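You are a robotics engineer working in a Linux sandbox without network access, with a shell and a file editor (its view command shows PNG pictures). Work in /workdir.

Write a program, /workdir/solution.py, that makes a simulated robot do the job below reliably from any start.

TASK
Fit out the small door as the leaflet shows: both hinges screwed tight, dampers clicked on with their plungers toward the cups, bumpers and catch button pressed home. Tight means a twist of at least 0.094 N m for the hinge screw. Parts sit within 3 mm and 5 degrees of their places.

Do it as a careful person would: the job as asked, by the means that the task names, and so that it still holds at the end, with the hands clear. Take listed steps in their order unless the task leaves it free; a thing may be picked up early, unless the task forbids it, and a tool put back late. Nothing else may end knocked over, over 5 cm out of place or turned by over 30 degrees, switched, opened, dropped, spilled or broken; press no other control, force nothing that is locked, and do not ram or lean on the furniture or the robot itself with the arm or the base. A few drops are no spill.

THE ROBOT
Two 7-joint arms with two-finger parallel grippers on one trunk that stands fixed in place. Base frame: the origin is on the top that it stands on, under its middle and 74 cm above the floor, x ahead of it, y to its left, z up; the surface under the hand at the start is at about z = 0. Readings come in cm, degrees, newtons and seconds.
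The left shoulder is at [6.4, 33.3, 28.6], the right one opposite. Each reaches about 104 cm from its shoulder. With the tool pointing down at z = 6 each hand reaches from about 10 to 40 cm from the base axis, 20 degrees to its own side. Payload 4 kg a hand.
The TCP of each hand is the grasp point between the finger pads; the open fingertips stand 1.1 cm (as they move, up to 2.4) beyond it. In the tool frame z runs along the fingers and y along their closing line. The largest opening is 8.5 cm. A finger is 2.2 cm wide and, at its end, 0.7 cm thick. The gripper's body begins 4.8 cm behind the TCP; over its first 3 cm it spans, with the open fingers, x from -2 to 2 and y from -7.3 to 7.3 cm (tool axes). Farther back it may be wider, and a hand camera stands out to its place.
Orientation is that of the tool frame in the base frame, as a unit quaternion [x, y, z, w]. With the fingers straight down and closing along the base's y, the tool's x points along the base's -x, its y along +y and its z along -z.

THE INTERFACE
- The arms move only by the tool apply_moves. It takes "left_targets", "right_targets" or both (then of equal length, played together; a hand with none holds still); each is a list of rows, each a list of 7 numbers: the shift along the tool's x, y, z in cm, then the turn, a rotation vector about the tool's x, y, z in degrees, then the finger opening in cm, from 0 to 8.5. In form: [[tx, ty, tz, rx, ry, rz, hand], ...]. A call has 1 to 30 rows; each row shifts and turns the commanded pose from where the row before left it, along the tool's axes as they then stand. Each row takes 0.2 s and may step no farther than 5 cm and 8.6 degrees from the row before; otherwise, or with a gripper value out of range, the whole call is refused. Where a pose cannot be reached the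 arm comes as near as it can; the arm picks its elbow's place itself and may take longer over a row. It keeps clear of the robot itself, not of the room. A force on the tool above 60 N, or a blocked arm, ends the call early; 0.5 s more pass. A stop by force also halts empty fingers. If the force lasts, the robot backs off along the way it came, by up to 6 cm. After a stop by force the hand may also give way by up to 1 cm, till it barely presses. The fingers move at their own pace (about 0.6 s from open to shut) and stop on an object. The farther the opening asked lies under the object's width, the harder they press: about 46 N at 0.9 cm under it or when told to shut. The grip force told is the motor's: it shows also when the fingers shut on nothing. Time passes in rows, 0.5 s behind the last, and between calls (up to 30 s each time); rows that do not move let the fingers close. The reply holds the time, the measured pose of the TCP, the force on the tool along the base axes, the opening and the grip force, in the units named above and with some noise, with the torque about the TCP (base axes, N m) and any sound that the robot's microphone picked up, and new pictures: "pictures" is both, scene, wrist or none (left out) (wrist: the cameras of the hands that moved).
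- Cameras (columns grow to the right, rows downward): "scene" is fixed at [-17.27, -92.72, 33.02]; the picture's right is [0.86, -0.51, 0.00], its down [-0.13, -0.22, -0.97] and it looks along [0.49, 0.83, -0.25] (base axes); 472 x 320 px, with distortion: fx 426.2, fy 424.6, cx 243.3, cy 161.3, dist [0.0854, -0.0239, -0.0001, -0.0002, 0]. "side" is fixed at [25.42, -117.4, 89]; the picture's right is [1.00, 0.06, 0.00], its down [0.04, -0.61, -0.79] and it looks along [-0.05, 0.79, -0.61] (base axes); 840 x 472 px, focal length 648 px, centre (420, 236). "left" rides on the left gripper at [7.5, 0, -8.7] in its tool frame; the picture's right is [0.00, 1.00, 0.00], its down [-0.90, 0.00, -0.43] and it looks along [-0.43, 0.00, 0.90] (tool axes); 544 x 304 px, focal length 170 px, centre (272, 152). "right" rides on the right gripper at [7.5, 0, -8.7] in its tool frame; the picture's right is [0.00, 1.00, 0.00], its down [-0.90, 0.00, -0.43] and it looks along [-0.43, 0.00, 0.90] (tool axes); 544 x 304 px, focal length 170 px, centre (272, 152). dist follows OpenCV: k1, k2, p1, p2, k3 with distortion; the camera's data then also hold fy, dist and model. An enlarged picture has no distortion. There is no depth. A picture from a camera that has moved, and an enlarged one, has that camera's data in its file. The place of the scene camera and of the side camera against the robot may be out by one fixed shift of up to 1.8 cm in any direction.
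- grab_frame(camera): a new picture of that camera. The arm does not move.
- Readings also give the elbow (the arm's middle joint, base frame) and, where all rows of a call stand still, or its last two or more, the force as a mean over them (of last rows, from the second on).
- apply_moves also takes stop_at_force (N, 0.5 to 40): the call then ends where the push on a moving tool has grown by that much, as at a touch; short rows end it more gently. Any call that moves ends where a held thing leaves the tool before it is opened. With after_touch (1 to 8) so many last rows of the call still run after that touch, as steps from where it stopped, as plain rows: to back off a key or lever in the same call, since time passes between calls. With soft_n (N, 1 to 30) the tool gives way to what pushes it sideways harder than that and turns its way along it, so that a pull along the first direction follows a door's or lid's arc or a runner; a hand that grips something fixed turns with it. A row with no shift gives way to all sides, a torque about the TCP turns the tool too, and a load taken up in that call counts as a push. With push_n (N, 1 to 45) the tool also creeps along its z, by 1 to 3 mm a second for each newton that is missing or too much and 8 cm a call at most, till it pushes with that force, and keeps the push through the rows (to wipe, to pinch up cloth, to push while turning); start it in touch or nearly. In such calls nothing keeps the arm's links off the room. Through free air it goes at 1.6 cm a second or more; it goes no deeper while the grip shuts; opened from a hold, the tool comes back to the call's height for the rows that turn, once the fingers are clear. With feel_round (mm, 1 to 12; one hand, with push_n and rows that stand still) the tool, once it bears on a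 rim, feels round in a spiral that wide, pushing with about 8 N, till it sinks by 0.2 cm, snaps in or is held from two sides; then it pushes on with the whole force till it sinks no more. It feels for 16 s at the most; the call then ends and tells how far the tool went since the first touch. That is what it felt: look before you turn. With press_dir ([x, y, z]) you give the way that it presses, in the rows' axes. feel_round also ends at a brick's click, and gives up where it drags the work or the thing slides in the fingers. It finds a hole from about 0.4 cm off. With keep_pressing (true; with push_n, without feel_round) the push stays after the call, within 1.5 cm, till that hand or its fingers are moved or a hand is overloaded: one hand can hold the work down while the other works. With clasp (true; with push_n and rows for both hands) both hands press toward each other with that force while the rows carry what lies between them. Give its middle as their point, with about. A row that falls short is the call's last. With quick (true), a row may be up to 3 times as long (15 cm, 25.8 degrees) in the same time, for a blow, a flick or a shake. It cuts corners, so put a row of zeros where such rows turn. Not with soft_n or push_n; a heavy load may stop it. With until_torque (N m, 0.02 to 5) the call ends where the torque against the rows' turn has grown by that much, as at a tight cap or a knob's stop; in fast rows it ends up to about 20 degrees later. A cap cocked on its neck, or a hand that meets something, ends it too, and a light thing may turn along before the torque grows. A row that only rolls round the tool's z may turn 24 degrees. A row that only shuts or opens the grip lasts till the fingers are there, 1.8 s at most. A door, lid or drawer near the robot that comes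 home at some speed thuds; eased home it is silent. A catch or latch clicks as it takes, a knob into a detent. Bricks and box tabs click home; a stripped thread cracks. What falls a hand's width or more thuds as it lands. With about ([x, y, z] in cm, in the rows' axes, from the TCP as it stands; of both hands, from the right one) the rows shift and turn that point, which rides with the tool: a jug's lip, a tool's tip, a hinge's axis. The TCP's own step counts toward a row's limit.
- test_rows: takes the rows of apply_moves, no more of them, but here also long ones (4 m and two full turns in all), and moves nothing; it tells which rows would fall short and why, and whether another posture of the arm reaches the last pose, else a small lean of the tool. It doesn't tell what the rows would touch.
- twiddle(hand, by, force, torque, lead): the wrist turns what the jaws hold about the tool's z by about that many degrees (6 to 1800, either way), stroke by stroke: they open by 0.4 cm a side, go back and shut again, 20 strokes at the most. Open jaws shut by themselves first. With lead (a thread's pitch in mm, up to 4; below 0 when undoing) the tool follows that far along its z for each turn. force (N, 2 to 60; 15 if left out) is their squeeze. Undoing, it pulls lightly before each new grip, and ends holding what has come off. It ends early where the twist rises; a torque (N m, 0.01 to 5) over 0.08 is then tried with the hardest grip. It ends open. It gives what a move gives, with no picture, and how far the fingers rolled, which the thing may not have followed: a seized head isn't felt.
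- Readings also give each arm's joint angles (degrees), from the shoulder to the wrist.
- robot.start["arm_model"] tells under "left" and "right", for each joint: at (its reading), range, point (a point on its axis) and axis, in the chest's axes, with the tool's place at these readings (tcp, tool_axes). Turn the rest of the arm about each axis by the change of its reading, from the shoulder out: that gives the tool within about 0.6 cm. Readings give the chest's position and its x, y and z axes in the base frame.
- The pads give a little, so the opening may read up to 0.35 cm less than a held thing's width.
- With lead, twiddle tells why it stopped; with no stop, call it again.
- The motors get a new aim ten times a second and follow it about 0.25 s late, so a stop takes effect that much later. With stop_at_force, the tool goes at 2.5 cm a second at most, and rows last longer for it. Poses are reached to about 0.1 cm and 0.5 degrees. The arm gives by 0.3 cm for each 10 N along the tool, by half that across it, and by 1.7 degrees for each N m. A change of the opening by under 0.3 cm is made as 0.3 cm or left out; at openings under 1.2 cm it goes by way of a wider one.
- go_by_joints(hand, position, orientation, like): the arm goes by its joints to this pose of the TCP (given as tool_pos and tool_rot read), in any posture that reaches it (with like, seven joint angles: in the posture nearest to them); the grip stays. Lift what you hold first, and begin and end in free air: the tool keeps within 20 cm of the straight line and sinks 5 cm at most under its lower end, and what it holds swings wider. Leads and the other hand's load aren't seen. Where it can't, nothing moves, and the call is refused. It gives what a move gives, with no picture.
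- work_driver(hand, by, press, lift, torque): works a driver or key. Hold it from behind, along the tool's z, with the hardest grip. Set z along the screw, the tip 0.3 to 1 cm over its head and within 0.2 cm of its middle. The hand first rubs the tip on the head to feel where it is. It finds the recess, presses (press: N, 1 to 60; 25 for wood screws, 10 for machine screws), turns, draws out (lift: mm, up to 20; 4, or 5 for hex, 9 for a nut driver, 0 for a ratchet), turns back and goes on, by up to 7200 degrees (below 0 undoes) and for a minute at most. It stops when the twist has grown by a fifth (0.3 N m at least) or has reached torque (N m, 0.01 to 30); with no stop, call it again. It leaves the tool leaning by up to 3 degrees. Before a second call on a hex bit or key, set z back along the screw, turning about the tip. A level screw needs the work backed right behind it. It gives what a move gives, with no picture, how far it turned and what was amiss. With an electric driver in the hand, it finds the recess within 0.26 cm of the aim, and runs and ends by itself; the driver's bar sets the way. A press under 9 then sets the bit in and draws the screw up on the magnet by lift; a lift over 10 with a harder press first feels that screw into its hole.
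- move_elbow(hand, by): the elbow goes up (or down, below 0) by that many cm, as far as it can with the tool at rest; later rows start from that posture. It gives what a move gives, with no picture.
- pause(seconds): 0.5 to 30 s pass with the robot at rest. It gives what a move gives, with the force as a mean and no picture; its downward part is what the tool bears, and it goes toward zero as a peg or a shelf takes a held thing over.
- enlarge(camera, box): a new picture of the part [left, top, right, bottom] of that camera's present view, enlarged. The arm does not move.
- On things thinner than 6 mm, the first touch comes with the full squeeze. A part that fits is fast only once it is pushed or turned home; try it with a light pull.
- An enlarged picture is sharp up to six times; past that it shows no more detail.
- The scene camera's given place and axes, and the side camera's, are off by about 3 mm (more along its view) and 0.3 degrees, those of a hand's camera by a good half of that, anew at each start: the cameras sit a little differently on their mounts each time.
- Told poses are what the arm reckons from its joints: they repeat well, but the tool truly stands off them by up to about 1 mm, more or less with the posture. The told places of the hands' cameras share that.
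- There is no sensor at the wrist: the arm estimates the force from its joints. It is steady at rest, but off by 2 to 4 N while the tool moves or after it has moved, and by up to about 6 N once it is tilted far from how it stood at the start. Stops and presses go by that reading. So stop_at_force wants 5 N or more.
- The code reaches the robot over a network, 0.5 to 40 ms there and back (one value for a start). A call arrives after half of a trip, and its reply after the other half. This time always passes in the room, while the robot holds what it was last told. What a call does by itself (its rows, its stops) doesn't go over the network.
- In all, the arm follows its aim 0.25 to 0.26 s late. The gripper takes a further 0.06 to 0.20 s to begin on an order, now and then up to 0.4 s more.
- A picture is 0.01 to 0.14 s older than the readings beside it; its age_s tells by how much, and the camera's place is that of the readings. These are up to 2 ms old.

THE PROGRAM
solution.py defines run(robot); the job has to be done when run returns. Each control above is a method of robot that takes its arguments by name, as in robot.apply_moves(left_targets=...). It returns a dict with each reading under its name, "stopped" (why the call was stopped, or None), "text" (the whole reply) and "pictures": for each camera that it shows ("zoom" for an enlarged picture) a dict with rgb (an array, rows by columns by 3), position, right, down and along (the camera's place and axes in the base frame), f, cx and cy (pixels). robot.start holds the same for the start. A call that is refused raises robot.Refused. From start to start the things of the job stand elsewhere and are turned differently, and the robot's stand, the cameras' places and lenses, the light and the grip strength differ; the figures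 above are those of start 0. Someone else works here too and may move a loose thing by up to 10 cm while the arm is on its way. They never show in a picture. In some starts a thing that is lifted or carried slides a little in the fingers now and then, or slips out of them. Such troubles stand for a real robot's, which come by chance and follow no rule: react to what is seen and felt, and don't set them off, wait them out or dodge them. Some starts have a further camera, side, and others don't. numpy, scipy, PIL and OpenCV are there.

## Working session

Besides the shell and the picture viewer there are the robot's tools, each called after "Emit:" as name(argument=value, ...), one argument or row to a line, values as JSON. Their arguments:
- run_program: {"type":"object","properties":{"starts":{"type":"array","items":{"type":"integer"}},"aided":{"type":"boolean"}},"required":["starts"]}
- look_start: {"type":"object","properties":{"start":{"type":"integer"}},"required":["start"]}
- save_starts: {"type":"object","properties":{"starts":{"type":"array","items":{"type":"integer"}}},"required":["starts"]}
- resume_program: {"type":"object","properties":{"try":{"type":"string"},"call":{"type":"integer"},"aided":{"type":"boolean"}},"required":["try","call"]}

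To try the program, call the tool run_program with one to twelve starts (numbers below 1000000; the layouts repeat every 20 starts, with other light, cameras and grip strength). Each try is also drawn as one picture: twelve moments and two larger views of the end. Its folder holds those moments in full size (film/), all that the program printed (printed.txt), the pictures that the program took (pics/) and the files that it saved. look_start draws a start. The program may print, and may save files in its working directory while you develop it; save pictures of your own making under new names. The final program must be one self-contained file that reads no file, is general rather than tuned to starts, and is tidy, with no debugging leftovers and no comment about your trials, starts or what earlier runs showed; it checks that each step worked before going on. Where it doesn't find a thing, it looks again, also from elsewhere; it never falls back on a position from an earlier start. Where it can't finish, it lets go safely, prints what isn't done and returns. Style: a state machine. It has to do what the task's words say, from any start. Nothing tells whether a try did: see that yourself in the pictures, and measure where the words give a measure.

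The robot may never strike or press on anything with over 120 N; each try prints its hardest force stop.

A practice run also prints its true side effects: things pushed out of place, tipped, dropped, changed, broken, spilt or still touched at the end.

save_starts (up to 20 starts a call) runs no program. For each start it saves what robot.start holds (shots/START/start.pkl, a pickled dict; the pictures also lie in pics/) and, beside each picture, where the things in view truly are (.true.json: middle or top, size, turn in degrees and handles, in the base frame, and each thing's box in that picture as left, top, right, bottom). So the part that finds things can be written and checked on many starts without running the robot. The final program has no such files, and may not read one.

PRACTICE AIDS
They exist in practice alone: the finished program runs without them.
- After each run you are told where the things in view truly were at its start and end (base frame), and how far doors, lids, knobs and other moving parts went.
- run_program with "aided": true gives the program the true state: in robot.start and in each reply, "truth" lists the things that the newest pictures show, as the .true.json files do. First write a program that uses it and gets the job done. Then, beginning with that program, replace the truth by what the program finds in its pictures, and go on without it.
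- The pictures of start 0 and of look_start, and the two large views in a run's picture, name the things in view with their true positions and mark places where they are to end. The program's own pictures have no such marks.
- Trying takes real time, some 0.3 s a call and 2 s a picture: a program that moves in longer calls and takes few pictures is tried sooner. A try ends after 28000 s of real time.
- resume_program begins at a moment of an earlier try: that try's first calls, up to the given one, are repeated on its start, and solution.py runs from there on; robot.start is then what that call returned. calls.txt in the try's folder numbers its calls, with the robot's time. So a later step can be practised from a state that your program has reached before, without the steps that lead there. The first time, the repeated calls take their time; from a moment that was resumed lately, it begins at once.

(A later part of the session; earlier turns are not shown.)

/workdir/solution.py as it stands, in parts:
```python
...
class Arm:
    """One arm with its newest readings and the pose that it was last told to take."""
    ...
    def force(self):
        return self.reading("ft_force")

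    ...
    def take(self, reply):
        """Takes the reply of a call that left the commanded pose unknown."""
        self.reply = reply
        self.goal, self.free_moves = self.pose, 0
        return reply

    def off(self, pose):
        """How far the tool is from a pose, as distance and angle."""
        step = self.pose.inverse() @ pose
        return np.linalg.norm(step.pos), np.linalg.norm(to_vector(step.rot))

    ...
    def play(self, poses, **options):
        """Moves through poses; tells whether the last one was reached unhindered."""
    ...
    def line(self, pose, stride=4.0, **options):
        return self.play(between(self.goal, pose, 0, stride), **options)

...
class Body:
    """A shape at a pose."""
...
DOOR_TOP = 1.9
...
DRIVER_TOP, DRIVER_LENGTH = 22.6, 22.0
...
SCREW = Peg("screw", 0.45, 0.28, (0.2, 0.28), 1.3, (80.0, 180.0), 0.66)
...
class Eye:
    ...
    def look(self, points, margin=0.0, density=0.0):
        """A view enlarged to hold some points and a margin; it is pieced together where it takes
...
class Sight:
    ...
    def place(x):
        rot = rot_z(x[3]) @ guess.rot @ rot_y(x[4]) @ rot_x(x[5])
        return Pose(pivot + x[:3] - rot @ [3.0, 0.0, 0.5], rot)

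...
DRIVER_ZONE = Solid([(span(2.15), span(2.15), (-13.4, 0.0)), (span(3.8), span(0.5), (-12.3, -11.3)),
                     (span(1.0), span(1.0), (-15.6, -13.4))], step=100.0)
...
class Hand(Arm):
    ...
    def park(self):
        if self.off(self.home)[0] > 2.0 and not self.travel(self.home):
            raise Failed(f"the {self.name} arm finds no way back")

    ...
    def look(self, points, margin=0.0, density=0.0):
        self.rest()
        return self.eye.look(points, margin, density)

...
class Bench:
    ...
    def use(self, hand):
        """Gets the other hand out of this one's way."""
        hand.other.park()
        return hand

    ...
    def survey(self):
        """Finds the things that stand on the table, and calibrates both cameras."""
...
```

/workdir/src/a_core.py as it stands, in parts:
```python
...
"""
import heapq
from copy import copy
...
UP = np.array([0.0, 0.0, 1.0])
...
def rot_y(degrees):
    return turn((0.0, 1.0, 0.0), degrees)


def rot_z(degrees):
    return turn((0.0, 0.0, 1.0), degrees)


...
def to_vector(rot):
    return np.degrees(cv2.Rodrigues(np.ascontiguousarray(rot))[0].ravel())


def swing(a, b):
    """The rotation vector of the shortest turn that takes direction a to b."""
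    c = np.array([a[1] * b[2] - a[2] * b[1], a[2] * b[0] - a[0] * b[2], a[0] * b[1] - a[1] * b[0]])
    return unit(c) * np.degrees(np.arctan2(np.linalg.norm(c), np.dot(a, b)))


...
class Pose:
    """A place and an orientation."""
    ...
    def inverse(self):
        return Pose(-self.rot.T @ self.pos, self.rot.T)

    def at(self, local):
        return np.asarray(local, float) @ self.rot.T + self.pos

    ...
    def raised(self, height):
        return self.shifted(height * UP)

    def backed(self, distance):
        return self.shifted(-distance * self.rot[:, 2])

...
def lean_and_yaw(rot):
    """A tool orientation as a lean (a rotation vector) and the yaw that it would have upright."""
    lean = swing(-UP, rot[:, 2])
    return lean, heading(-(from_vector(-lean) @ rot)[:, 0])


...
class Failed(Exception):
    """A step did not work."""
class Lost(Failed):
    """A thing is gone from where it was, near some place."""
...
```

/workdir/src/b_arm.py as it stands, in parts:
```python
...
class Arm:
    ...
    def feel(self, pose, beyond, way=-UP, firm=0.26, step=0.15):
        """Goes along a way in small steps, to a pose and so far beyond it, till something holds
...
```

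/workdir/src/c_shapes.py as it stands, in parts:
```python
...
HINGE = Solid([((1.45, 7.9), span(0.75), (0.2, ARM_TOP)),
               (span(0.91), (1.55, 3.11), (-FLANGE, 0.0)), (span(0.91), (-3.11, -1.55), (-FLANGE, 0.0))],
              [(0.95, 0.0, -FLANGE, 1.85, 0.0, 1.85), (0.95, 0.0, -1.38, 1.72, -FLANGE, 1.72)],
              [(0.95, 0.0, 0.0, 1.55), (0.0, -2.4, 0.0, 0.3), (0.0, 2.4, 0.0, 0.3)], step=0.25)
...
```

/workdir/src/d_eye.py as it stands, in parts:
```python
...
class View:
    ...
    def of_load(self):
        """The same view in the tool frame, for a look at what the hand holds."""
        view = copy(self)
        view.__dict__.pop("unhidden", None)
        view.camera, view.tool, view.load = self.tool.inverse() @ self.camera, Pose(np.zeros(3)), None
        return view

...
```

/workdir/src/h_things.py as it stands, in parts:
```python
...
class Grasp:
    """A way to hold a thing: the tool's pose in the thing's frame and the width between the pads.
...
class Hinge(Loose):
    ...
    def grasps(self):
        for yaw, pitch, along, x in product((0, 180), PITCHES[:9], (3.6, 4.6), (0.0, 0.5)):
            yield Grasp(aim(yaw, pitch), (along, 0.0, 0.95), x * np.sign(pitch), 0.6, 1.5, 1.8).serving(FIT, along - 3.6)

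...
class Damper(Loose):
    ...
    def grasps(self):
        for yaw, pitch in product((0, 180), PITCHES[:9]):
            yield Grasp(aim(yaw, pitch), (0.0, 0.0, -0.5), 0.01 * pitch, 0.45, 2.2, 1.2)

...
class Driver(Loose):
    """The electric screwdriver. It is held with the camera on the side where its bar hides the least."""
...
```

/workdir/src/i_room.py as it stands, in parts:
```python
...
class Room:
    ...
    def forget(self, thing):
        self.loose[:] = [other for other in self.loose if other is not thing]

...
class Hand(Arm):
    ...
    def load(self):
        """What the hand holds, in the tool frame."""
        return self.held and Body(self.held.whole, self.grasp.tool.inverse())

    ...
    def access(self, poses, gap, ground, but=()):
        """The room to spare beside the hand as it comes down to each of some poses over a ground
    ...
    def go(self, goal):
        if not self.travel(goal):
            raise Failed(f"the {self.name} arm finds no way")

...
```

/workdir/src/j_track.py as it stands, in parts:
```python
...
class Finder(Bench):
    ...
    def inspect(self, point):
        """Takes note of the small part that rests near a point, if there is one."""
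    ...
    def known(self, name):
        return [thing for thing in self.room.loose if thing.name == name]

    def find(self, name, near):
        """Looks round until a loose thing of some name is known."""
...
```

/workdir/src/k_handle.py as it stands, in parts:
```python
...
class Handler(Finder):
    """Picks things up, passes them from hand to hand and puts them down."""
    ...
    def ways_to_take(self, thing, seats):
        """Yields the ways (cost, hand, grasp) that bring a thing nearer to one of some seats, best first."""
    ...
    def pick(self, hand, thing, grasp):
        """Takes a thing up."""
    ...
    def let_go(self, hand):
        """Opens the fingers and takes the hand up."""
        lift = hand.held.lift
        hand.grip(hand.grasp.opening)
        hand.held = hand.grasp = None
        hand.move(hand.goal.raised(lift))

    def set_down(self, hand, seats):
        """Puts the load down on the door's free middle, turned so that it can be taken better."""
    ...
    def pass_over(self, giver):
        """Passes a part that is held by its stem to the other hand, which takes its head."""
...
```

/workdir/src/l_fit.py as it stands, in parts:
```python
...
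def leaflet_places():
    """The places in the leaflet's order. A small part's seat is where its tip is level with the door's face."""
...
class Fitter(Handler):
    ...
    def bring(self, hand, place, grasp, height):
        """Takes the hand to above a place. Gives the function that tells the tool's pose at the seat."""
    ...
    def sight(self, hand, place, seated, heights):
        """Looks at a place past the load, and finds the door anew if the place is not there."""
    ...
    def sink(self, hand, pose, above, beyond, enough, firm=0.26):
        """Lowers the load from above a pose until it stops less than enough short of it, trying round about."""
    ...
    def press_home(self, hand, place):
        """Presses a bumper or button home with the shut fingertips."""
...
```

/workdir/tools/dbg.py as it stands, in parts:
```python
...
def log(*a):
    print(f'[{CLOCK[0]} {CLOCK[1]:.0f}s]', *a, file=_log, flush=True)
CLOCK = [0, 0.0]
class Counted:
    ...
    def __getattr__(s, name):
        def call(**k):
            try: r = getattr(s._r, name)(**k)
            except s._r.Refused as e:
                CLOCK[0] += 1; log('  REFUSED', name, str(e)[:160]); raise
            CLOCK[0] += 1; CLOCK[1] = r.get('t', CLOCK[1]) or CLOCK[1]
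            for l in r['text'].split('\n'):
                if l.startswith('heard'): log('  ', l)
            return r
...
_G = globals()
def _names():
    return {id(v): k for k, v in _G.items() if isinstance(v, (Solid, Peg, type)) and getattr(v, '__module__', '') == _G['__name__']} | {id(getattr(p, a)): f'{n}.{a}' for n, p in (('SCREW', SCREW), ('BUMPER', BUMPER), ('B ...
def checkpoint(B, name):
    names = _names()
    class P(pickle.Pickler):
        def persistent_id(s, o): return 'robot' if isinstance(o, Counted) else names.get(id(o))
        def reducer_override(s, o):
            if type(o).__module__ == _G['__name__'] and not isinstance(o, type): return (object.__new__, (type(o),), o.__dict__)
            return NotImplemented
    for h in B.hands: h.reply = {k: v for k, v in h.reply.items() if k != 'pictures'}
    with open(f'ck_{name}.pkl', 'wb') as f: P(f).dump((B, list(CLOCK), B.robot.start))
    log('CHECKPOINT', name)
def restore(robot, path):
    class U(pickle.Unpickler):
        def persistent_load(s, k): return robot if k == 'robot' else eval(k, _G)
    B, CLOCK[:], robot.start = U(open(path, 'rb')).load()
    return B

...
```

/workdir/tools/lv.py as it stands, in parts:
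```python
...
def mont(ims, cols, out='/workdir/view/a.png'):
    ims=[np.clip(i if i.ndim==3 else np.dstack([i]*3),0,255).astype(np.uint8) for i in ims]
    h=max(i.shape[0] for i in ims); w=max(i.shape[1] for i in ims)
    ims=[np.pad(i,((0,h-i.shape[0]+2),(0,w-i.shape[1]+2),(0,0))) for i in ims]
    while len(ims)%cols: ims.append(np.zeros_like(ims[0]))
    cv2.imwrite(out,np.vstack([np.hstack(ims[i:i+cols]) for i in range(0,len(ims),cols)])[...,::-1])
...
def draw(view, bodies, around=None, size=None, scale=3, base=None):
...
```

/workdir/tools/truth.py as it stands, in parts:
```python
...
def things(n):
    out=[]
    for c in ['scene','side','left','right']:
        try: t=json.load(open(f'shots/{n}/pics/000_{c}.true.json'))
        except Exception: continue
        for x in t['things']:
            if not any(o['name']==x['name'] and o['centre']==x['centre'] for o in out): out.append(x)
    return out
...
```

```bash
cd /workdir; cat > src/l_screw.py <<'E'


# ----------------------------------------------------------------------------- driving the screws

class Screwer(Fitter):
    """Works the electric screwdriver, with the right hand."""

    def take_driver(self):
        driver = Driver(self.things["driver"].pose)
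        self.pick(self.right, driver, next(driver.grasps()))
        del self.things["driver"]

    def drive(self, place):
        hand, screw = self.right, self.things[f"fitted {place.label}"]
        over = copy(place)
        over.seat = place.seat.raised(SCREW.top + DRIVER_LENGTH)
        seated = self.bring(hand, over, hand.grasp, 2.5)
        views = [self.sight(hand, over, seated, (1.5, 3.0))]
        hand.go(seated().raised(1.5))
        views.append(hand.look(hand.goal.at(hand.load.pose.at((0.0, 0.0, -DRIVER_LENGTH))), 2.0))
        hand.feel(seated().raised(0.6), 0.0, step=0.25)
        reply = hand.take(self.robot.work_driver(hand=hand.name, by=3600, press=15, lift=4, torque=0.3))
        sunk = seated().pos[2] - hand.pose.pos[2]
        hand.play([hand.goal @ Pose(np.zeros(3), rot_z(-1.0 * k)) for k in (1, 2, 3)])
        hand.line(hand.goal.backed(1.2), 0.3)
        hand.line(hand.goal.raised(2.0), 1.0)
        if "twist has grown" not in str(reply["stopped"]) or sunk < 1.1:
            raise Failed(f"{place.label} is not tight")
        screw.pose = screw.pose.raised(-1.05)

    def return_driver(self):
        hand = self.right
        stand = hand.held.pose
        pose = stand @ hand.grasp.tool
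        self.use(hand).go(pose.raised(9.0))
        self.sink(hand, pose.raised(5.5), 1.6, 0.0, 0.3)
        hand.line(pose.raised(0.5), 0.6, stop_at_force=12.0)
        hand.feel(pose, 0.5)
        self.let_go(hand)
        self.things["driver"] = Body(DRIVER_ZONE, stand)
E
cat > src/m_job.py <<'E'


# ----------------------------------------------------------------------------- the state machine

class State(Enum):
    SURVEY = auto()
    CHOOSE = auto()
    FIND = auto()
    PICK = auto()
    SET_DOWN = auto()
    PASS_OVER = auto()
    FIT = auto()
    PRESS = auto()
    TAKE_DRIVER = auto()
    DRIVE = auto()
    RETURN_DRIVER = auto()
    FINISH = auto()
    END = auto()


class Job(Screwer):
    """Each state does one step, checks it, and tells the next state; a step that fails leads to recover."""

    PATIENCE = 10           # failures for one place

    def __init__(self, robot):
        super().__init__(robot)
        places = leaflet_places()
        self.steps = [(State.FIT, place) for place in places[:6]] + [(State.DRIVE, place) for place in places[2:6]]
        self.steps += [(State.FIT, place) for place in places[6:8]]
        self.steps += [(kind, place) for place in places[8:] for kind in (State.FIT, State.PRESS)]
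        self.fast = set()
        self.place = None
        self.failures, self.last_seen = Counter(), {}

    @property
    def holder(self):
        return next((hand for hand in self.hands if hand.held), None)

    def open_steps(self):
        return [(kind, place) for kind, place in self.steps
                if not (f"fitted {place.label}" in self.things if kind is State.FIT else place.label in self.fast)]

    def on_survey(self):
        self.survey()
        return State.CHOOSE

    def on_choose(self):
        kind, self.place = (self.open_steps() or [(State.FINISH, None)])[0]
        held = self.holder and self.holder.held
        if isinstance(held, Driver):
            return State.DRIVE if kind is State.DRIVE else State.RETURN_DRIVER
        if kind is not State.FIT:
            return State.TAKE_DRIVER if kind is State.DRIVE else kind
        if held:
            return {FIT: State.FIT, PASS: State.PASS_OVER, MOVE: State.SET_DOWN}[self.holder.grasp.use]
        return State.PICK if self.known(self.place.name) else State.FIND

    def on_find(self):
        board = self.things["screw board" if self.place.peg else "hinge board"]
        self.find(self.place.name, self.last_seen.pop(self.place.name, board.pose.pos))
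        return State.CHOOSE

    def on_pick(self):
        seats = self.seats(self.place)
        ways = [(*way, thing) for thing in self.known(self.place.name) for way in islice(self.ways_to_take(thing, seats), 1)]
        if not ways:
            thing = self.known(self.place.name)[0]
            raise Lost(thing, thing.pose.pos, "can't be grasped where it seems to be")
        _, hand, grasp, thing = min(ways, key=lambda way: way[0])
        self.pick(hand, thing, grasp)
        return State.CHOOSE

    def on_set_down(self):
        thing = self.set_down(self.holder, self.seats(self.place))
        if isinstance(thing, Part):
            self.room.forget(thing)
            if not self.inspect(np.r_[thing.pose.pos[:2], DOOR_TOP]):
                raise Lost(thing, thing.pose.pos, "did not stay where it was put down")
        return State.CHOOSE

    def on_pass_over(self):
        self.pass_over(self.holder)
        return State.CHOOSE

    def on_fit(self):
        {"hinge": self.fit_hinge, "damper": self.fit_damper}.get(self.place.name, self.fit_peg)(self.holder, self.place)
        return State.CHOOSE

    def on_press(self):
        self.press_home(min(self.hands, key=lambda hand: -hand.off(hand.home)[0]), self.place)
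        self.fast.add(self.place.label)
        return State.CHOOSE

    def on_take_driver(self):
        self.take_driver()
        return State.CHOOSE

    def on_drive(self):
        self.drive(self.place)
        self.fast.add(self.place.label)
        return State.CHOOSE

    def on_return_driver(self):
        self.return_driver()
        return State.CHOOSE

    def on_finish(self):
        for hand in self.hands:
            hand.park()
        return State.END

    def recover(self, state, trouble):
        """The state to go on from after a failure."""
        self.failures[self.place] += 1
        if state is State.FINISH:
            return State.END
        if self.failures[self.place] > self.PATIENCE:
            return State.FINISH
        if isinstance(trouble, Lost):
            self.room.forget(trouble.thing)
            self.last_seen[trouble.thing.name] = trouble.near
        return State.SURVEY if state is State.SURVEY else State.CHOOSE

    def step(self, state):
        try:
            return getattr(self, f"on_{state.name.lower()}")()
        except (Failed, self.robot.Refused) as trouble:
            print(f"{state.name.lower().replace('_', ' ')}: {trouble}")
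            return self.recover(state, trouble)

    def run(self, state=State.SURVEY):
        while state is not State.END:
            state = self.step(state)
        left = [place.label for _, place in self.open_steps()]
        print("Not done: " + ", ".join(dict.fromkeys(left)) if left else "The door is fitted out.")


def run(robot):
    Job(robot).run()
E
sed -i 's/^import heapq$/import heapq\nfrom collections import Counter/' src/a_core.py
python3 - <<'E'
s=open('/workdir/tools/dbg.py').read()
s=s.replace("CLOCK[0] += 1; CLOCK[1] = r.get('t', CLOCK[1]) or CLOCK[1]","""CLOCK[0] += 1; CLOCK[1] = r.get('t', CLOCK[1]) or CLOCK[1]
            if r.get('truth'): TRUTH[:] = r['truth']
            if r.get('stopped'): log('   stopped', name, r['stopped'])""")
s=s.replace("CLOCK = [0, 0.0]","CLOCK = [0, 0.0]; TRUTH = []")
s=s.replace("if type(o).__module__ == _G['__name__'] and not isinstance(o, type):","if isinstance(o, State): return (getattr, (State, o.name))\n            if type(o).__module__ == _G['__name__'] and not isinstance(o, type):")
s+='''
def _short(x):
    if isinstance(x, Pose): return f'{x.pos}y{x.yaw:.1f}t{np.linalg.norm(swing(UP, x.rot[:,2])):.1f}'
    if isinstance(x, (float, np.floating)): return f'{x:.2f}'
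    if isinstance(x, (tuple, list)): return '(' + ' '.join(_short(y) for y in x) + ')'
    if isinstance(x, Part): return f'{x.name}{x.tilt:.0f}@{_short(x.pose)}'
    if isinstance(x, Loose): return f'{x.name}@{_short(x.pose)}'
    if isinstance(x, Hand): return x.name
    if isinstance(x, Place): return x.label
    if isinstance(x, View): return getattr(x, 'name', 'view')
    if isinstance(x, Grasp): return f"{'FPM'[x.use]}w{x.width:.1f}c{x.cost:.1f}"
    if isinstance(x, (np.ndarray, bool, np.bool_, int, str, type(None))): return str(x)
    return '.'
def trace(owner, name, args=True, pre=False):
    f = owner[name] if isinstance(owner, dict) else getattr(owner, name)
    def g(*a, **k):
        shown = _short(a[0 if isinstance(owner, dict) or owner is Arm or issubclass(owner, Loose) else 1:]) if args else ''
        if pre: log(' >', name, shown)
        r = f(*a, **k)
        if not pre: log(' =', name, shown, '->', _short(r))
        return r
    if isinstance(owner, dict): owner[name] = g
    else: setattr(owner, name, g)
def true_near(p, reach=4.0):
    t = [t for t in TRUTH if 'size' in t and np.linalg.norm(np.array(t['centre']) - p) < reach and 'door' not in t['name']]
    return '; '.join(f"{x['name'][:9]} {x['centre']} {x['yaw']} {x['tilt']}" for x in t)
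for _c in (Hinge, Damper, Part, Driver): trace(_c, 'refit')
for _n in ('fit_seated_hinge', 'fit_offered', 'fit_standing', 'fit_door', 'identify'): trace(_G, _n)
trace(_G, 'find_hinges', False); trace(_G, 'find_dampers', False); trace(_G, 'fit_hinge')
trace(Arm, 'press')
_fh = fit_held
def fit_held(solid, grasp, views, spread, touch=None):
    tool, score = _fh(solid, grasp, views, spread, touch)
    a, b = grasp.tool.inverse(), tool.inverse()
    log(' = held', _short(views), 'shift', b.at(grasp.point) - a.at(grasp.point), 'turn', to_vector(b.rot @ a.rot.T), f'score {score:.2f}')
    pickle.dump(dict(solid=_names()[id(solid)], tool=(grasp.tool.pos, grasp.tool.rot), point=grasp.point, views=[v.name for v in views], spread=spread, touch=touch and (touch.pos, touch.rot), out=(tool.pos, tool.rot)), open(f'held{CLOCK[0]:04d}.pkl', 'wb'))
    return tool, score
_pk = Handler.pick
def _pick(self, hand, thing, grasp):
    p = thing.pose @ grasp.tool
    log(' > pick', _short((hand, thing, grasp)), 'lean', lean_and_yaw(p.rot)[0].round(), 'yaw', round(lean_and_yaw(p.rot)[1]), 'spare', hand.access([p], grasp.opening, thing.ground, [thing]))
    _pk(self, hand, thing, grasp); log('   lifted gap', hand.gap)
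Handler.pick = _pick
_fl = Arm.feel; STEPS = []
def _feel(self, pose, beyond, *a, **k):
    STEPS.clear(); r = _fl(self, pose, beyond, *a, **k)
    log('   feel', self.name, pose.pos, '->', _short(r), '| ' + ' '.join(STEPS[-5:]))
    return r
Arm.feel = _feel
_pl2 = Arm.play
def _play2(self, poses, **o):
    ok = _pl2(self, poses, **o); e = (self.pose.pos - poses[-1].pos) * 100
    STEPS.append(f'({e[0]:.0f},{e[1]:.0f},{e[2]:.0f};{self.force[2]:.0f})')
    if o.get('push_n'): log('   push', o['push_n'], self.pose.pos, self.force)
    return ok
Arm.play = _play2
_gr = Arm.grip
def _grip(self, opening):
    g = _gr(self, opening)
    if opening == 0: log('   grip', self.name, g, self.force)
    return g
Arm.grip = _grip
_st = Job.step
STOP = [lambda job, state: False]
def _step(self, state):
    if state is State.CHOOSE: checkpoint(self, f'{CLOCK[0]:04d}')
    else: log('STATE', state.name, self.place and self.place.label, f'cpu {time.process_time():.0f}')
    if STOP[0](self, state): return State.END
    return _st(self, state)
Job.step = _step
_rc = Job.recover
def _recover(self, state, trouble):
    log('TROUBLE', trouble); return _rc(self, state, trouble)
Job.recover = _recover
def resumed(robot, path):
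    robot = Counted(robot); now = robot.start; job = restore(robot, path)
    for h in job.hands: h.reply = now if f'{h.name}_tool_pos' in now else h.reply
    return job
'''
s=s.replace("    log('CHECKPOINT', name)\n","")
open('/workdir/tools/dbg.py','w').write(s)
E
cat > tools/e14.py <<'E'
def run(robot):
    STOP[0] = lambda job, state: sum(job.failures.values()) >= 3 or 'fitted screw 1' in job.things
    Job(Counted(robot)).run()
E
tools/mk tools/e14.py; ls src; python3 -c "
import os; os.chdir('/tmp'); exec(open('/workdir/solution.py').read())"
```

```text
a_core.py
b_arm.py
c_shapes.py
d_eye.py
e_door.py
f_fit.py
g_find.py
h_pegs.py
h_things.py
i_room.py
j_survey.py
j_track.py
k_handle.py
l_fit.py
l_screw.py
m_job.py
```

```bash
cd /workdir; python3 - <<'E'
s=open('/workdir/tools/dbg.py').read()
s=s.replace("P(f).dump((B, list(CLOCK), B.robot.start))","P(f).dump((B, list(CLOCK)))").replace("B, CLOCK[:], robot.start = U(","B, CLOCK[:] = U(")
open('/workdir/tools/dbg.py','w').write(s)
E
tools/mk tools/e14.py; df -h /workdir | tail -1; du -sh runs
```

```text
/dev/vda        252G  2.6G   79G   4% /
1.1G	runs
```

Emit:
run_program(
  starts=[17,0,1],
)

```text
start 17: the program ran to its end; ended at 376 s after 330 calls; force stops 0; side effects: none; picture: runs/025_start17/film.png
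truly, at the start (base frame, cm): small door middle [31.3, -9.5, 1.0], turned -93.0 degrees; soft-close hinge middle [36.6, 25.3, 2.4], turned -101.0 degrees; soft-close hinge middle [35.0, 17.0, 2.4], turned -101.0 degrees; clip-on damper middle [26.7, 27.1, 3.7], turned -101.0 degrees; clip-on damper middle [25.2, 18.9, 3.7], turned -101.0 degrees; hinge screw middle [16.7, -34.5, 0.3], turned -96.0 degrees; hinge screw middle [23.3, -37.3, 2.3], turned -91.0 degrees; hinge screw middle [23.2, -41.3, 2.3], turned -91.0 degrees; hinge screw middle [23.7, -51.5, 0.3], turned -149.0 degrees; push-in bumper middle [27.2, -29.9, 0.6], turned 97.0 degrees; push-in bumper middle [28.5, -39.3, 2.3], turned -91.0 degrees; catch button middle [28.5, -44.3, 2.3], turned -91.0 degrees; electric cross screwdriver middle [42.7, -35.7, 15.9], turned -86.0 degrees; cross screwdriver middle [43.4, -44.2, 10.1], turned -86.0 degrees; way bar (green end pushed in: it drives in; red: o middle [42.2, -35.7, 10.8], slid to 0.5 (shut -0.5, open 0.5); electric cross screwdriver shaft middle [42.8, -35.6, 5.5], turned to 0.0 degrees (shut 0.0, open 360.0)
truly, at the end (base frame, cm): small door middle [31.2, -9.4, 1.0], turned -93.0 degrees; soft-close hinge middle [19.1, -17.3, 2.1], turned -93.0 degrees; soft-close hinge middle [20.0, -0.4, 2.1], turned -93.0 degrees; clip-on damper middle [26.7, 27.1, 3.7], turned -101.0 degrees; clip-on damper middle [25.2, 18.9, 3.7], turned -101.0 degrees; hinge screw middle [16.7, -34.5, 0.3], turned -96.0 degrees; hinge screw middle [23.3, -37.3, 2.3], turned -91.0 degrees; hinge screw middle [23.2, -41.3, 2.3], turned -91.0 degrees; hinge screw middle [23.7, -51.5, 0.3], turned -149.0 degrees; push-in bumper middle [27.2, -29.9, 0.6], turned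 97.0 degrees; push-in bumper middle [28.5, -39.3, 2.3], turned -91.0 degrees; catch button middle [28.5, -44.3, 2.3], turned -91.0 degrees; screw board middle [25.7, -39.3, 1.1], turned -91.0 degrees; cross screwdriver middle [43.4, -44.2, 10.1], turned -86.0 degrees; way bar (green end pushed in: it drives in; red: o middle [42.2, -35.7, 10.8], slid to 0.5 (shut -0.5, open 0.5); electric cross screwdriver shaft middle [42.8, -35.6, 5.5], turned to 0.0 degrees (shut 0.0, open 360.0)
truly, parts that move: way bar (green end pushed in: it drives in; red: o slides from -5 (shut) to 5 (open) mm: 5 at the start, 5 to 5 on the way, 5 at the end; electric cross screwdriver shaft turns from 0 (shut) to 360 (open) degrees: 0 at the start, 0 to 0 on the way, 0 at the end
fit: the hinge does not sit in its cup
fit: the hinge does not sit in its cup
fit: the hinge does not sit in its cup
Not done: hinge 2, screw 1, screw 2, screw 3, screw 4, damper 1, damper 2, bumper 1, bumper 2, catch button 1

start 0: the program ran to its end; ended at 202 s after 152 calls; force stops 0; side effects: none; picture: runs/025_start0/film.png
truly, at the start (base frame, cm): small door middle [30.7, -7.3, 1.0], turned 90.0 degrees; soft-close hinge middle [37.8, 22.1, 2.4], turned -90.0 degrees; soft-close hinge middle [37.8, 13.7, 2.4], turned -90.0 degrees; clip-on damper middle [27.8, 22.1, 3.7], turned -90.0 degrees; clip-on damper middle [27.8, 13.7, 3.7], turned -90.0 degrees; hinge screw middle [23.5, -31.5, 2.3], turned -90.0 degrees; hinge screw middle [21.0, -51.3, 0.3], turned 180.0 degrees; hinge screw middle [16.1, -40.6, 0.3], turned 175.0 degrees; hinge screw middle [17.2, -44.6, 0.3], turned 119.0 degrees; push-in bumper middle [28.1, -47.3, 0.6], turned 173.0 degrees;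 push-in bumper middle [26.9, -28.1, 0.6], turned -40.0 degrees; catch button middle [28.8, -42.5, 2.3], turned -90.0 degrees; electric cross screwdriver middle [42.9, -37.7, 15.9], turned -104.0 degrees; cross screwdriver middle [41.0, -46.0, 10.1], turned -104.0 degrees; way bar (green end pushed in: it drives in; red: o middle [42.4, -37.5, 10.8], slid to 0.5 (shut -0.5, open 0.5); electric cross screwdriver shaft middle [43.0, -37.6, 5.5], turned to 0.0 degrees (shut 0.0, open 360.0)
truly, at the end (base frame, cm): small door middle [30.7, -7.3, 1.0], turned 90.0 degrees; soft-close hinge middle [42.4, -15.7, 2.1], turned 90.0 degrees; soft-close hinge middle [37.8, 13.7, 2.4], turned -90.0 degrees; clip-on damper middle [27.8, 22.1, 3.7], turned -90.0 degrees; clip-on damper middle [27.8, 13.7, 3.7], turned -90.0 degrees; hinge screw middle [23.5, -31.5, 2.3], turned -90.0 degrees; hinge screw middle [21.0, -51.3, 0.3], turned 180.0 degrees; hinge screw middle [16.1, -40.6, 0.3], turned 175.0 degrees; hinge screw middle [17.2, -44.6, 0.3], turned 119.0 degrees; push-in bumper middle [28.1, -47.3, 0.6], turned 173.0 degrees; catch button middle [28.8, -42.5, 2.3], turned -90.0 degrees; door leaflet middle [61.7, -15.9, 13.3], turned -88.0 degrees; electric cross screwdriver shaft middle [43.0, -37.6, 5.5], turned to 0.0 degrees (shut 0.0, open 360.0); way bar (green end pushed in: it drives in; red: o middle [42.4, -37.5, 10.8], slid to 0.5 (shut -0.5, open 0.5); electric cross screwdriver middle [42.9, -37.7, 15.9], turned -104.0 degrees; tool block middle [42.0, -41.7, 3.5], turned -104.0 degrees
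truly, parts that move: way bar (green end pushed in: it drives in; red: o slides from -5 (shut) to 5 (open) mm: 5 at the start, 5 to 5 on the way, 5 at the end; electric cross screwdriver shaft turns from 0 (shut) to 360 (open) degrees: 0 at the start, 0 to 0 on the way, 0 at the end
fit: the hinge does not sit in the hand as it should
fit: the hinge does not sit in the hand as it should
fit: the hinge does not sit in its cup
Not done: hinge 1, hinge 2, screw 1, screw 2, screw 3, screw 4, damper 1, damper 2, bumper 1, bumper 2, catch button 1

start 1: the program ran to its end; ended at 201 s after 173 calls; force stops 0; side effects: dr hinge1 is still touched; picture: runs/025_start1/film.png
truly, at the start (base frame, cm): small door middle [31.0, -2.8, 1.0], turned -89.0 degrees; soft-close hinge middle [42.4, 30.7, 2.2], turned -48.0 degrees; soft-close hinge middle [34.7, 18.8, 2.4], turned -92.0 degrees; clip-on damper middle [25.0, 27.6, 3.7], turned -92.0 degrees; clip-on damper middle [24.7, 19.3, 3.7], turned -92.0 degrees; hinge screw middle [21.3, -43.7, 0.3], turned 118.0 degrees; hinge screw middle [16.5, -33.9, 0.3], turned 114.0 degrees; hinge screw middle [17.6, -43.7, 0.3], turned 29.0 degrees; hinge screw middle [18.5, -29.5, 0.3], turned -127.0 degrees; push-in bumper middle [29.1, -23.0, 0.6], turned 47.0 degrees; push-in bumper middle [32.9, -24.3, 0.6], turned 95.0 degrees; catch button middle [36.6, -31.4, 0.6], turned 100.0 degrees; electric cross screwdriver middle [41.5, -32.5, 15.9], turned -72.0 degrees; cross screwdriver middle [44.3, -40.6, 10.1], turned -72.0 degrees; way bar (green end pushed in: it drives in; red: o middle [41.0, -32.6, 10.8], slid to 0.5 (shut -0.5, open 0.5); door leaflet middle [61.3, -2.5, 13.3], turned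 -89.0 degrees
truly, at the end (base frame, cm): small door middle [30.9, -2.8, 1.0], turned -89.0 degrees; soft-close hinge middle [25.3, 5.6, 4.8], turned -89.0 degrees; soft-close hinge middle [19.2, 5.5, 2.1], turned -89.0 degrees; clip-on damper middle [25.0, 27.6, 3.7], turned -92.0 degrees; clip-on damper middle [24.7, 19.3, 3.7], turned -92.0 degrees; hinge screw middle [21.3, -43.7, 0.3], turned 118.0 degrees; hinge screw middle [16.5, -33.9, 0.3], turned 114.0 degrees; hinge screw middle [17.6, -43.7, 0.3], turned 29.0 degrees; hinge screw middle [18.5, -29.5, 0.3], turned -127.0 degrees; push-in bumper middle [32.9, -24.3, 0.6], turned 95.0 degrees; catch button middle [36.6, -31.4, 0.6], turned 100.0 degrees; hinge board middle [31.3, 23.2, 1.7], turned -92.0 degrees; cross screwdriver middle [44.3, -40.6, 10.1], turned -72.0 degrees; electric cross screwdriver middle [41.5, -32.5, 15.9], turned -72.0 degrees; way bar (green end pushed in: it drives in; red: o middle [41.0, -32.6, 10.8], slid to 0.5 (shut -0.5, open 0.5); door leaflet middle [61.3, -2.5, 13.3], turned -89.0 degrees
truly, parts that move: way bar (green end pushed in: it drives in; red: o slides from -5 (shut) to 5 (open) mm: 5 at the start, 5 to 5 on the way, 5 at the end; electric cross screwdriver shaft turns from 0 (shut) to 360 (open) degrees: 0 at the start, 0 to 0 on the way, 0 at the end
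fit: the hinge does not sit in its cup
fit: the hinge does not sit in the hand as it should
fit: the hinge does not sit in the hand as it should
Not done: hinge 1, hinge 2, screw 1, screw 2, screw 3, screw 4, damper 1, damper 2, bumper 1, bumper 2, catch button 1
```

```bash
cd /workdir; cut -c1-210 runs/025_start17/log.txt | head -60; echo; cut -c1-210 runs/025_start0/log.txt | tail -22
```

```text
[0 0s] STATE SURVEY None cpu 0
[73 129s] STATE FIND hinge 1 cpu 3
[80 140s]  = fit_hinge ((v0080) [38.4  16.38  2.7 ]y165.0t3.0 (. . . . . . . . . .)) -> ([38.4  16.39  2.87]y169.6t3.1 0.87)
[80 140s]  = fit_hinge ((v0080) [24.15 18.63  1.6 ]y95.0t6.0 (. . . . . . . . . . .)) -> ([23.91 19.    1.86]y94.7t2.5 0.37)
[80 140s]  = find_hinges  -> ((30.74 ([38.4  16.39  2.87]y169.6t3.1 0.87)) (11.18 ([23.91 19.    1.86]y94.7t2.5 0.37)))
[84 144s]  = fit_hinge ((v0084 v0080) [38.4  16.39  2.87]y169.6t3.1 (. . . . . . . . .)) -> ([38.46 16.45  2.37]y169.5t3.0 0.67)
[88 147s]  = fit_hinge ((v0088 v0080) [23.91 19.    1.86]y94.7t2.5 (. . . . . . . . .)) -> ([23.9  19.01  1.86]y95.0t3.0 0.30)
[88 147s]  = find_dampers  -> ((12.48 ([24.6  18.99  4.7 ]y-10.7t0.0 0.65)) (5.97 ([34.95 24.79  4.7 ]y-179.8t0.0 0.32)))
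[88 147s] STATE PICK hinge 1 cpu 5
[88 147s]  > pick (left hinge@[38.46 16.45  2.37]y169.5t3.0 Fw1.5c0.0) lean [-1. -3.  0.] yaw 170 spare [2.]
[93 153s]  = fit_hinge ((v0093) [38.46 16.45  2.37]y169.5t3.0 (. . . . . . . . .) (0.50 0.50 0.10 4.00 1.00 1.00)) -> ([38.43 16.46  2.44]y169.5t2.9 0.68)
[93 153s]  = refit (hinge@[38.46 16.45  2.37]y169.5t3.0 v0093 .) -> 0.68
[100 160s]    feel left [34.77 17.17  5.  ] -> None | (1,2,1;-0) (3,-0,-1;0) (4,-0,0;0) (2,1,-0;-0)
[102 162s]    grip left 1.59 [-0.3 -1.1  0. ]
[103 164s]    lifted gap 1.59
[103 164s] STATE FIT hinge 1 cpu 5
[112 168s]  = held (v0107 v0112) shift [ 0.08 -0.02 -0.05] turn [-0.03  1.55  0.42] score 0.37
[129 180s]    feel left [20.02 -0.39  4.87] -> 0.01 | (-3,2,1;0) (-5,2,10;4) (-6,1,20;8) (-6,0,31;10) (-3,1,1;1)
[133 184s]  = fit_seated_hinge (v0133 [23.62 -0.57  2.15]y176.8t0.0 ()) -> ([23.49 -0.5   2.15]y176.6t0.0 0.37)
[133 184s] TROUBLE the hinge does not sit in its cup
[133 184s] STATE FIND hinge 1 cpu 6
[138 187s]  = fit_hinge ((v0138) [23.69 -0.65  2.7 ]y175.0t3.0 (. . . . . . . . . damper@[24.6  18.99  4.7 ]y-10.7t0.0 .)) -> ([23.41 -0.51  2.42]y176.4t2.3 0.71)
[138 187s]  = find_hinges  -> ((11.35 ([23.41 -0.51  2.42]y176.4t2.3 0.71)))
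[142 192s]  = fit_hinge ((v0142 v0138) [23.41 -0.51  2.42]y176.4t2.3 (. . . . . . . . .)) -> ([23.47 -0.5   2.11]y176.5t2.8 0.63)
[142 192s]  = find_dampers  -> ((7.99 ([-5.14  8.82  4.7 ]y-90.1t0.0 0.25)) (3.38 ([12.99 16.88  4.7 ]y125.2t0.0 0.16)))
[142 192s] STATE PICK hinge 1 cpu 8
[142 192s]  > pick (right hinge@[23.47 -0.5   2.11]y176.5t2.8 Fw1.5c0.0) lean [-1. -3.  0.] yaw 176 spare [2.]
[151 209s]  = fit_hinge ((v0151) [23.47 -0.5   2.11]y176.5t2.8 (. . . . . . . . .) (0.50 0.50 0.10 4.00 1.00 1.00)) -> ([23.58 -0.56  2.15]y176.5t2.6 0.57)
[151 209s]  = refit (hinge@[23.47 -0.5   2.11]y176.5t2.8 v0151 .) -> 0.57
[158 216s]    feel right [19.87 -0.32  4.73] -> None | (0,-1,2;2) (0,-4,5;1) (2,1,4;0) (1,1,2;0)
[160 218s]    grip right 1.59 [ 0.2 -0.3  0.2]
[161 220s]    lifted gap 1.59
[161 220s] STATE FIT hinge 1 cpu 8
[170 224s]  = held (v0165 v0170) shift [-0.05 -0.05  0.03] turn [0.02 0.96 0.14] score 0.37
[187 236s]    feel right [20.1  -0.46  4.97] -> -0.05 | (1,-1,-0;2) (-3,1,-0;2) (-3,1,13;4) (-4,2,25;11) (-2,1,0;2)
[191 239s]  = fit_seated_hinge (v0191 [23.61 -0.59  2.15]y176.8t0.0 ()) -> ([23.61 -0.62  2.15]y177.1t0.0 0.42)
[191 239s] STATE FIND hinge 2 cpu 9
[200 254s]  = find_hinges  -> ()
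[200 254s]  = find_dampers  -> ((5.62 ([34.96 24.81  4.7 ]y-179.2t0.0 0.31)) (4.61 ([19.02  0.59  4.7 ]y177.7t0.0 0.36)))
[205 259s]  = fit_hinge ((v0205) [39.9  24.63  2.7 ]y170.0t3.0 (. . . . . . . . . . damper@[24.6  18.99  4.7 ]y-10.7t0.0 .)) -> ([39.94 24.81  2.67]y169.3t3.4 0.67)
[205 259s]  = fit_hinge ((v0205) [25.95 26.13  1.6 ]y100.0t6.0 (. . . . . . . . . . damper@[24.6  18.99  4.7 ]y-10.7t0.0 . .)) -> ([25.7  26.07  1.7 ]y101.5t6.7 0.26)
[205 259s]  = find_hinges  -> ((24.42 ([39.94 24.81  2.67]y169.3t3.4 0.67)) (10.81 ([25.7  26.07  1.7 ]y101.5t6.7 0.26)))
[209 264s]  = fit_hinge ((v0209 v0205) [39.94 24.81  2.67]y169.3t3.4 (. . . . . . . . . .)) -> ([39.99 24.73  2.44]y169.4t3.0 0.63)
[213 267s]  = fit_hinge ((v0213 v0205) [25.7  26.07  1.7 ]y101.5t6.7 (. . . . . . . . . .)) -> ([25.38 26.05  1.93]y98.2t6.2 0.23)
[213 267s]  = find_dampers  -> ((10.61 ([26.1  27.28  4.7 ]y-9.9t0.0 0.57)) (3.37 ([15.08 30.55  4.7 ]y-150.7t0.0 0.17)))
[213 267s] STATE PICK hinge 2 cpu 13
[213 267s]  > pick (left hinge@[39.99 24.73  2.44]y169.4t3.0 Fw1.5c0.0) lean [-1. -3.  0.] yaw 169 spare [2.]
[218 273s]  = fit_hinge ((v0218) [39.99 24.73  2.44]y169.4t3.0 (. . . . . . . . . .) (0.50 0.50 0.10 4.00 1.00 1.00)) -> ([39.99 24.74  2.53]y169.4t2.9 0.77)
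[218 273s]  = refit (hinge@[39.99 24.73  2.44]y169.4t3.0 v0218 .) -> 0.77
[225 280s]    feel left [36.32 25.43  5.1 ] -> None | (5,1,7;1) (4,2,9;1) (4,3,10;1) (3,5,10;1)
[227 282s]    grip left 1.59 [ 0.1 -0.8  1.2]
[228 284s]    lifted gap 1.59
[228 284s] STATE FIT hinge 2 cpu 14
[242 291s]  = held (v0232 v0242) shift [ 0.08 -0.04 -0.  ] turn [-0.49 -0.81  0.47] score 0.40
[259 303s]    feel left [ 18.97 -17.39   4.89] -> -0.01 | (-0,-3,-1;0) (1,-2,4;1) (-0,-1,17;3) (-0,0,29;6) (1,0,-1;2)
[264 307s]  = fit_seated_hinge (v0264 [ 22.65 -17.54   2.15]y176.8t0.0 ()) -> ([ 22.61 -17.52   2.15]y175.8t0.0 0.38)
[264 307s] TROUBLE the hinge does not sit in its cup
[264 307s] STATE FIND hinge 2 cpu 14
[273 324s]  = fit_hinge ((v0273) [ 22.66 -17.67   1.6 ]y175.0t6.0 (. . . . . . . . . . damper@[24.6  18.99  4.7 ]y-10.7t0.0 damper@[26.1  27.28  4.7 ]y-9.9t0.0 .)) -> ([ 22.43 -17.51   1.61]y176.8t5.0 0.56)
[273 324s]  = find_hinges  -> ((10.90 ([ 22.43 -17.51   1.61]y176.8t5.0 0.56)))

[79 138s]  = find_hinges  -> ((25.82 ([41.3  22.21  2.85]y179.8t2.8 0.67)) (13.51 ([41.34 13.99  2.76]y-173.6t3.8 0.35)))
[83 143s]  = fit_hinge ((v0083 v0079) [41.3  22.21  2.85]y179.8t2.8 (. . . . . . . . .)) -> ([41.37 22.12  2.48]y-180.0t3.4 0.58)
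[87 146s]  = fit_hinge ((v0087 v0079) [41.34 13.99  2.76]y-173.6t3.8 (. . . . . . . . .)) -> ([41.38 13.76  2.35]y-179.3t1.9 0.49)
[87 146s]  = find_dampers  -> ((10.31 ([27.22 22.05  4.7 ]y2.1t0.0 0.55)) (9.15 ([27.31 13.69  4.7 ]y1.3t0.0 0.53)))
[87 146s] STATE PICK hinge 1 cpu 5
[87 146s]  > pick (left hinge@[41.37 22.12  2.48]y-180.0t3.4 Fw1.5c0.0) lean [-0. -3.  0.] yaw -180 spare [2.]
[92 152s]  = fit_hinge ((v0092) [41.37 22.12  2.48]y-180.0t3.4 (. . . . . . . . .) (0.50 0.50 0.10 4.00 1.00 1.00)) -> ([41.37 22.14  2.53]y180.0t2.9 0.79)
[92 152s]  = refit (hinge@[41.37 22.12  2.48]y-180.0t3.4 v0092 .) -> 0.79
[99 159s]    feel left [37.64 22.16  5.1 ] -> None | (-2,4,-1;-1) (10,-3,-2;-1) (-3,2,3;-2) (-6,-6,1;-1)
[101 161s]    grip left 1.6 [ 2.3  0.9 -1.2]
[102 162s]    lifted gap 1.6
[102 162s] STATE FIT hinge 1 cpu 6
[114 178s]  = held (v0109 v0114) shift [-0.03 -0.06  0.  ] turn [-0.07 -1.16 -0.16] score 0.33
[114 178s] TROUBLE the hinge does not sit in the hand as it should
[114 178s] STATE FIT hinge 1 cpu 6
[123 182s]  = held (v0118 v0123) shift [-0.07 -0.08  0.07] turn [-0.25  0.52  0.04] score 0.35
[123 182s] TROUBLE the hinge does not sit in the hand as it should
[123 182s] STATE FIT hinge 1 cpu 7
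[132 186s]  = held (v0127 v0132) shift [-0.09 -0.08  0.08] turn [-0.24  0.77  0.01] score 0.36
[148 198s]    feel left [ 42.45 -15.65   5.  ] -> None | (-6,-3,-4;-2) (1,-2,3;-1) (5,-1,3;-0) (5,-2,16;1) (5,-3,29;4)
[152 202s]  = fit_seated_hinge (v0152 [ 38.91 -15.76   2.15]y0.4t0.0 ()) -> ([ 38.92 -15.71   2.15]y0.6t0.0 0.35)
[152 202s] TROUBLE the hinge does not sit in its cup
```

```bash
cd /workdir; cat > /tmp/h1.py <<'E'
exec(open('/workdir/tools/lv.py').read())
import os
def V(d,n):
    v=load(f'{d}/{n}.pkl'); v.rgb=np.float32(v.rgb); return v
def held(f):
    h=pickle.load(open(f,'rb')); d=os.path.dirname(f)
    g=Grasp(np.eye(3),h['point'],0,0,1,0); g.tool=Pose(*h['tool'])
    return eval(h['solid']),g,[V(d,n) for n in h['views']],h['spread'],h['touch'] and Pose(*h['touch']),Pose(*h['out'])
def fitw(im,w=540):
    return cv2.resize(im,None,fx=w/im.shape[1],fy=w/im.shape[1],interpolation=cv2.INTER_AREA)
E
python3 - <<'E'
exec(open('/tmp/h1.py').read())
ims=[]
for f in ('runs/025_start17/held0112.pkl','runs/025_start0/held0114.pkl'):
    s,g,vs,sp,t,out=held(f)
    for v in vs: ims.append(fitw(draw(v.of_load(),[Body(s,out.inverse())],scale=1.5),800))
for d,n,p in (('runs/025_start17','v0133',Pose([23.49,-.5,2.2],rot_z(176.6)@rot_y(3))),('runs/025_start0','v0152',Pose([38.92,-15.71,2.2],rot_z(.6)@rot_y(3)))):
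    ims.append(fitw(draw(V(d,n),[Body(HINGE,p)],scale=1.5),800))
mont(ims,2); print([i.shape for i in ims])
E
```

```text
[(447, 800, 3), (894, 800, 3), (447, 800, 3), (894, 800, 3), (447, 800, 3), (447, 800, 3)]
```

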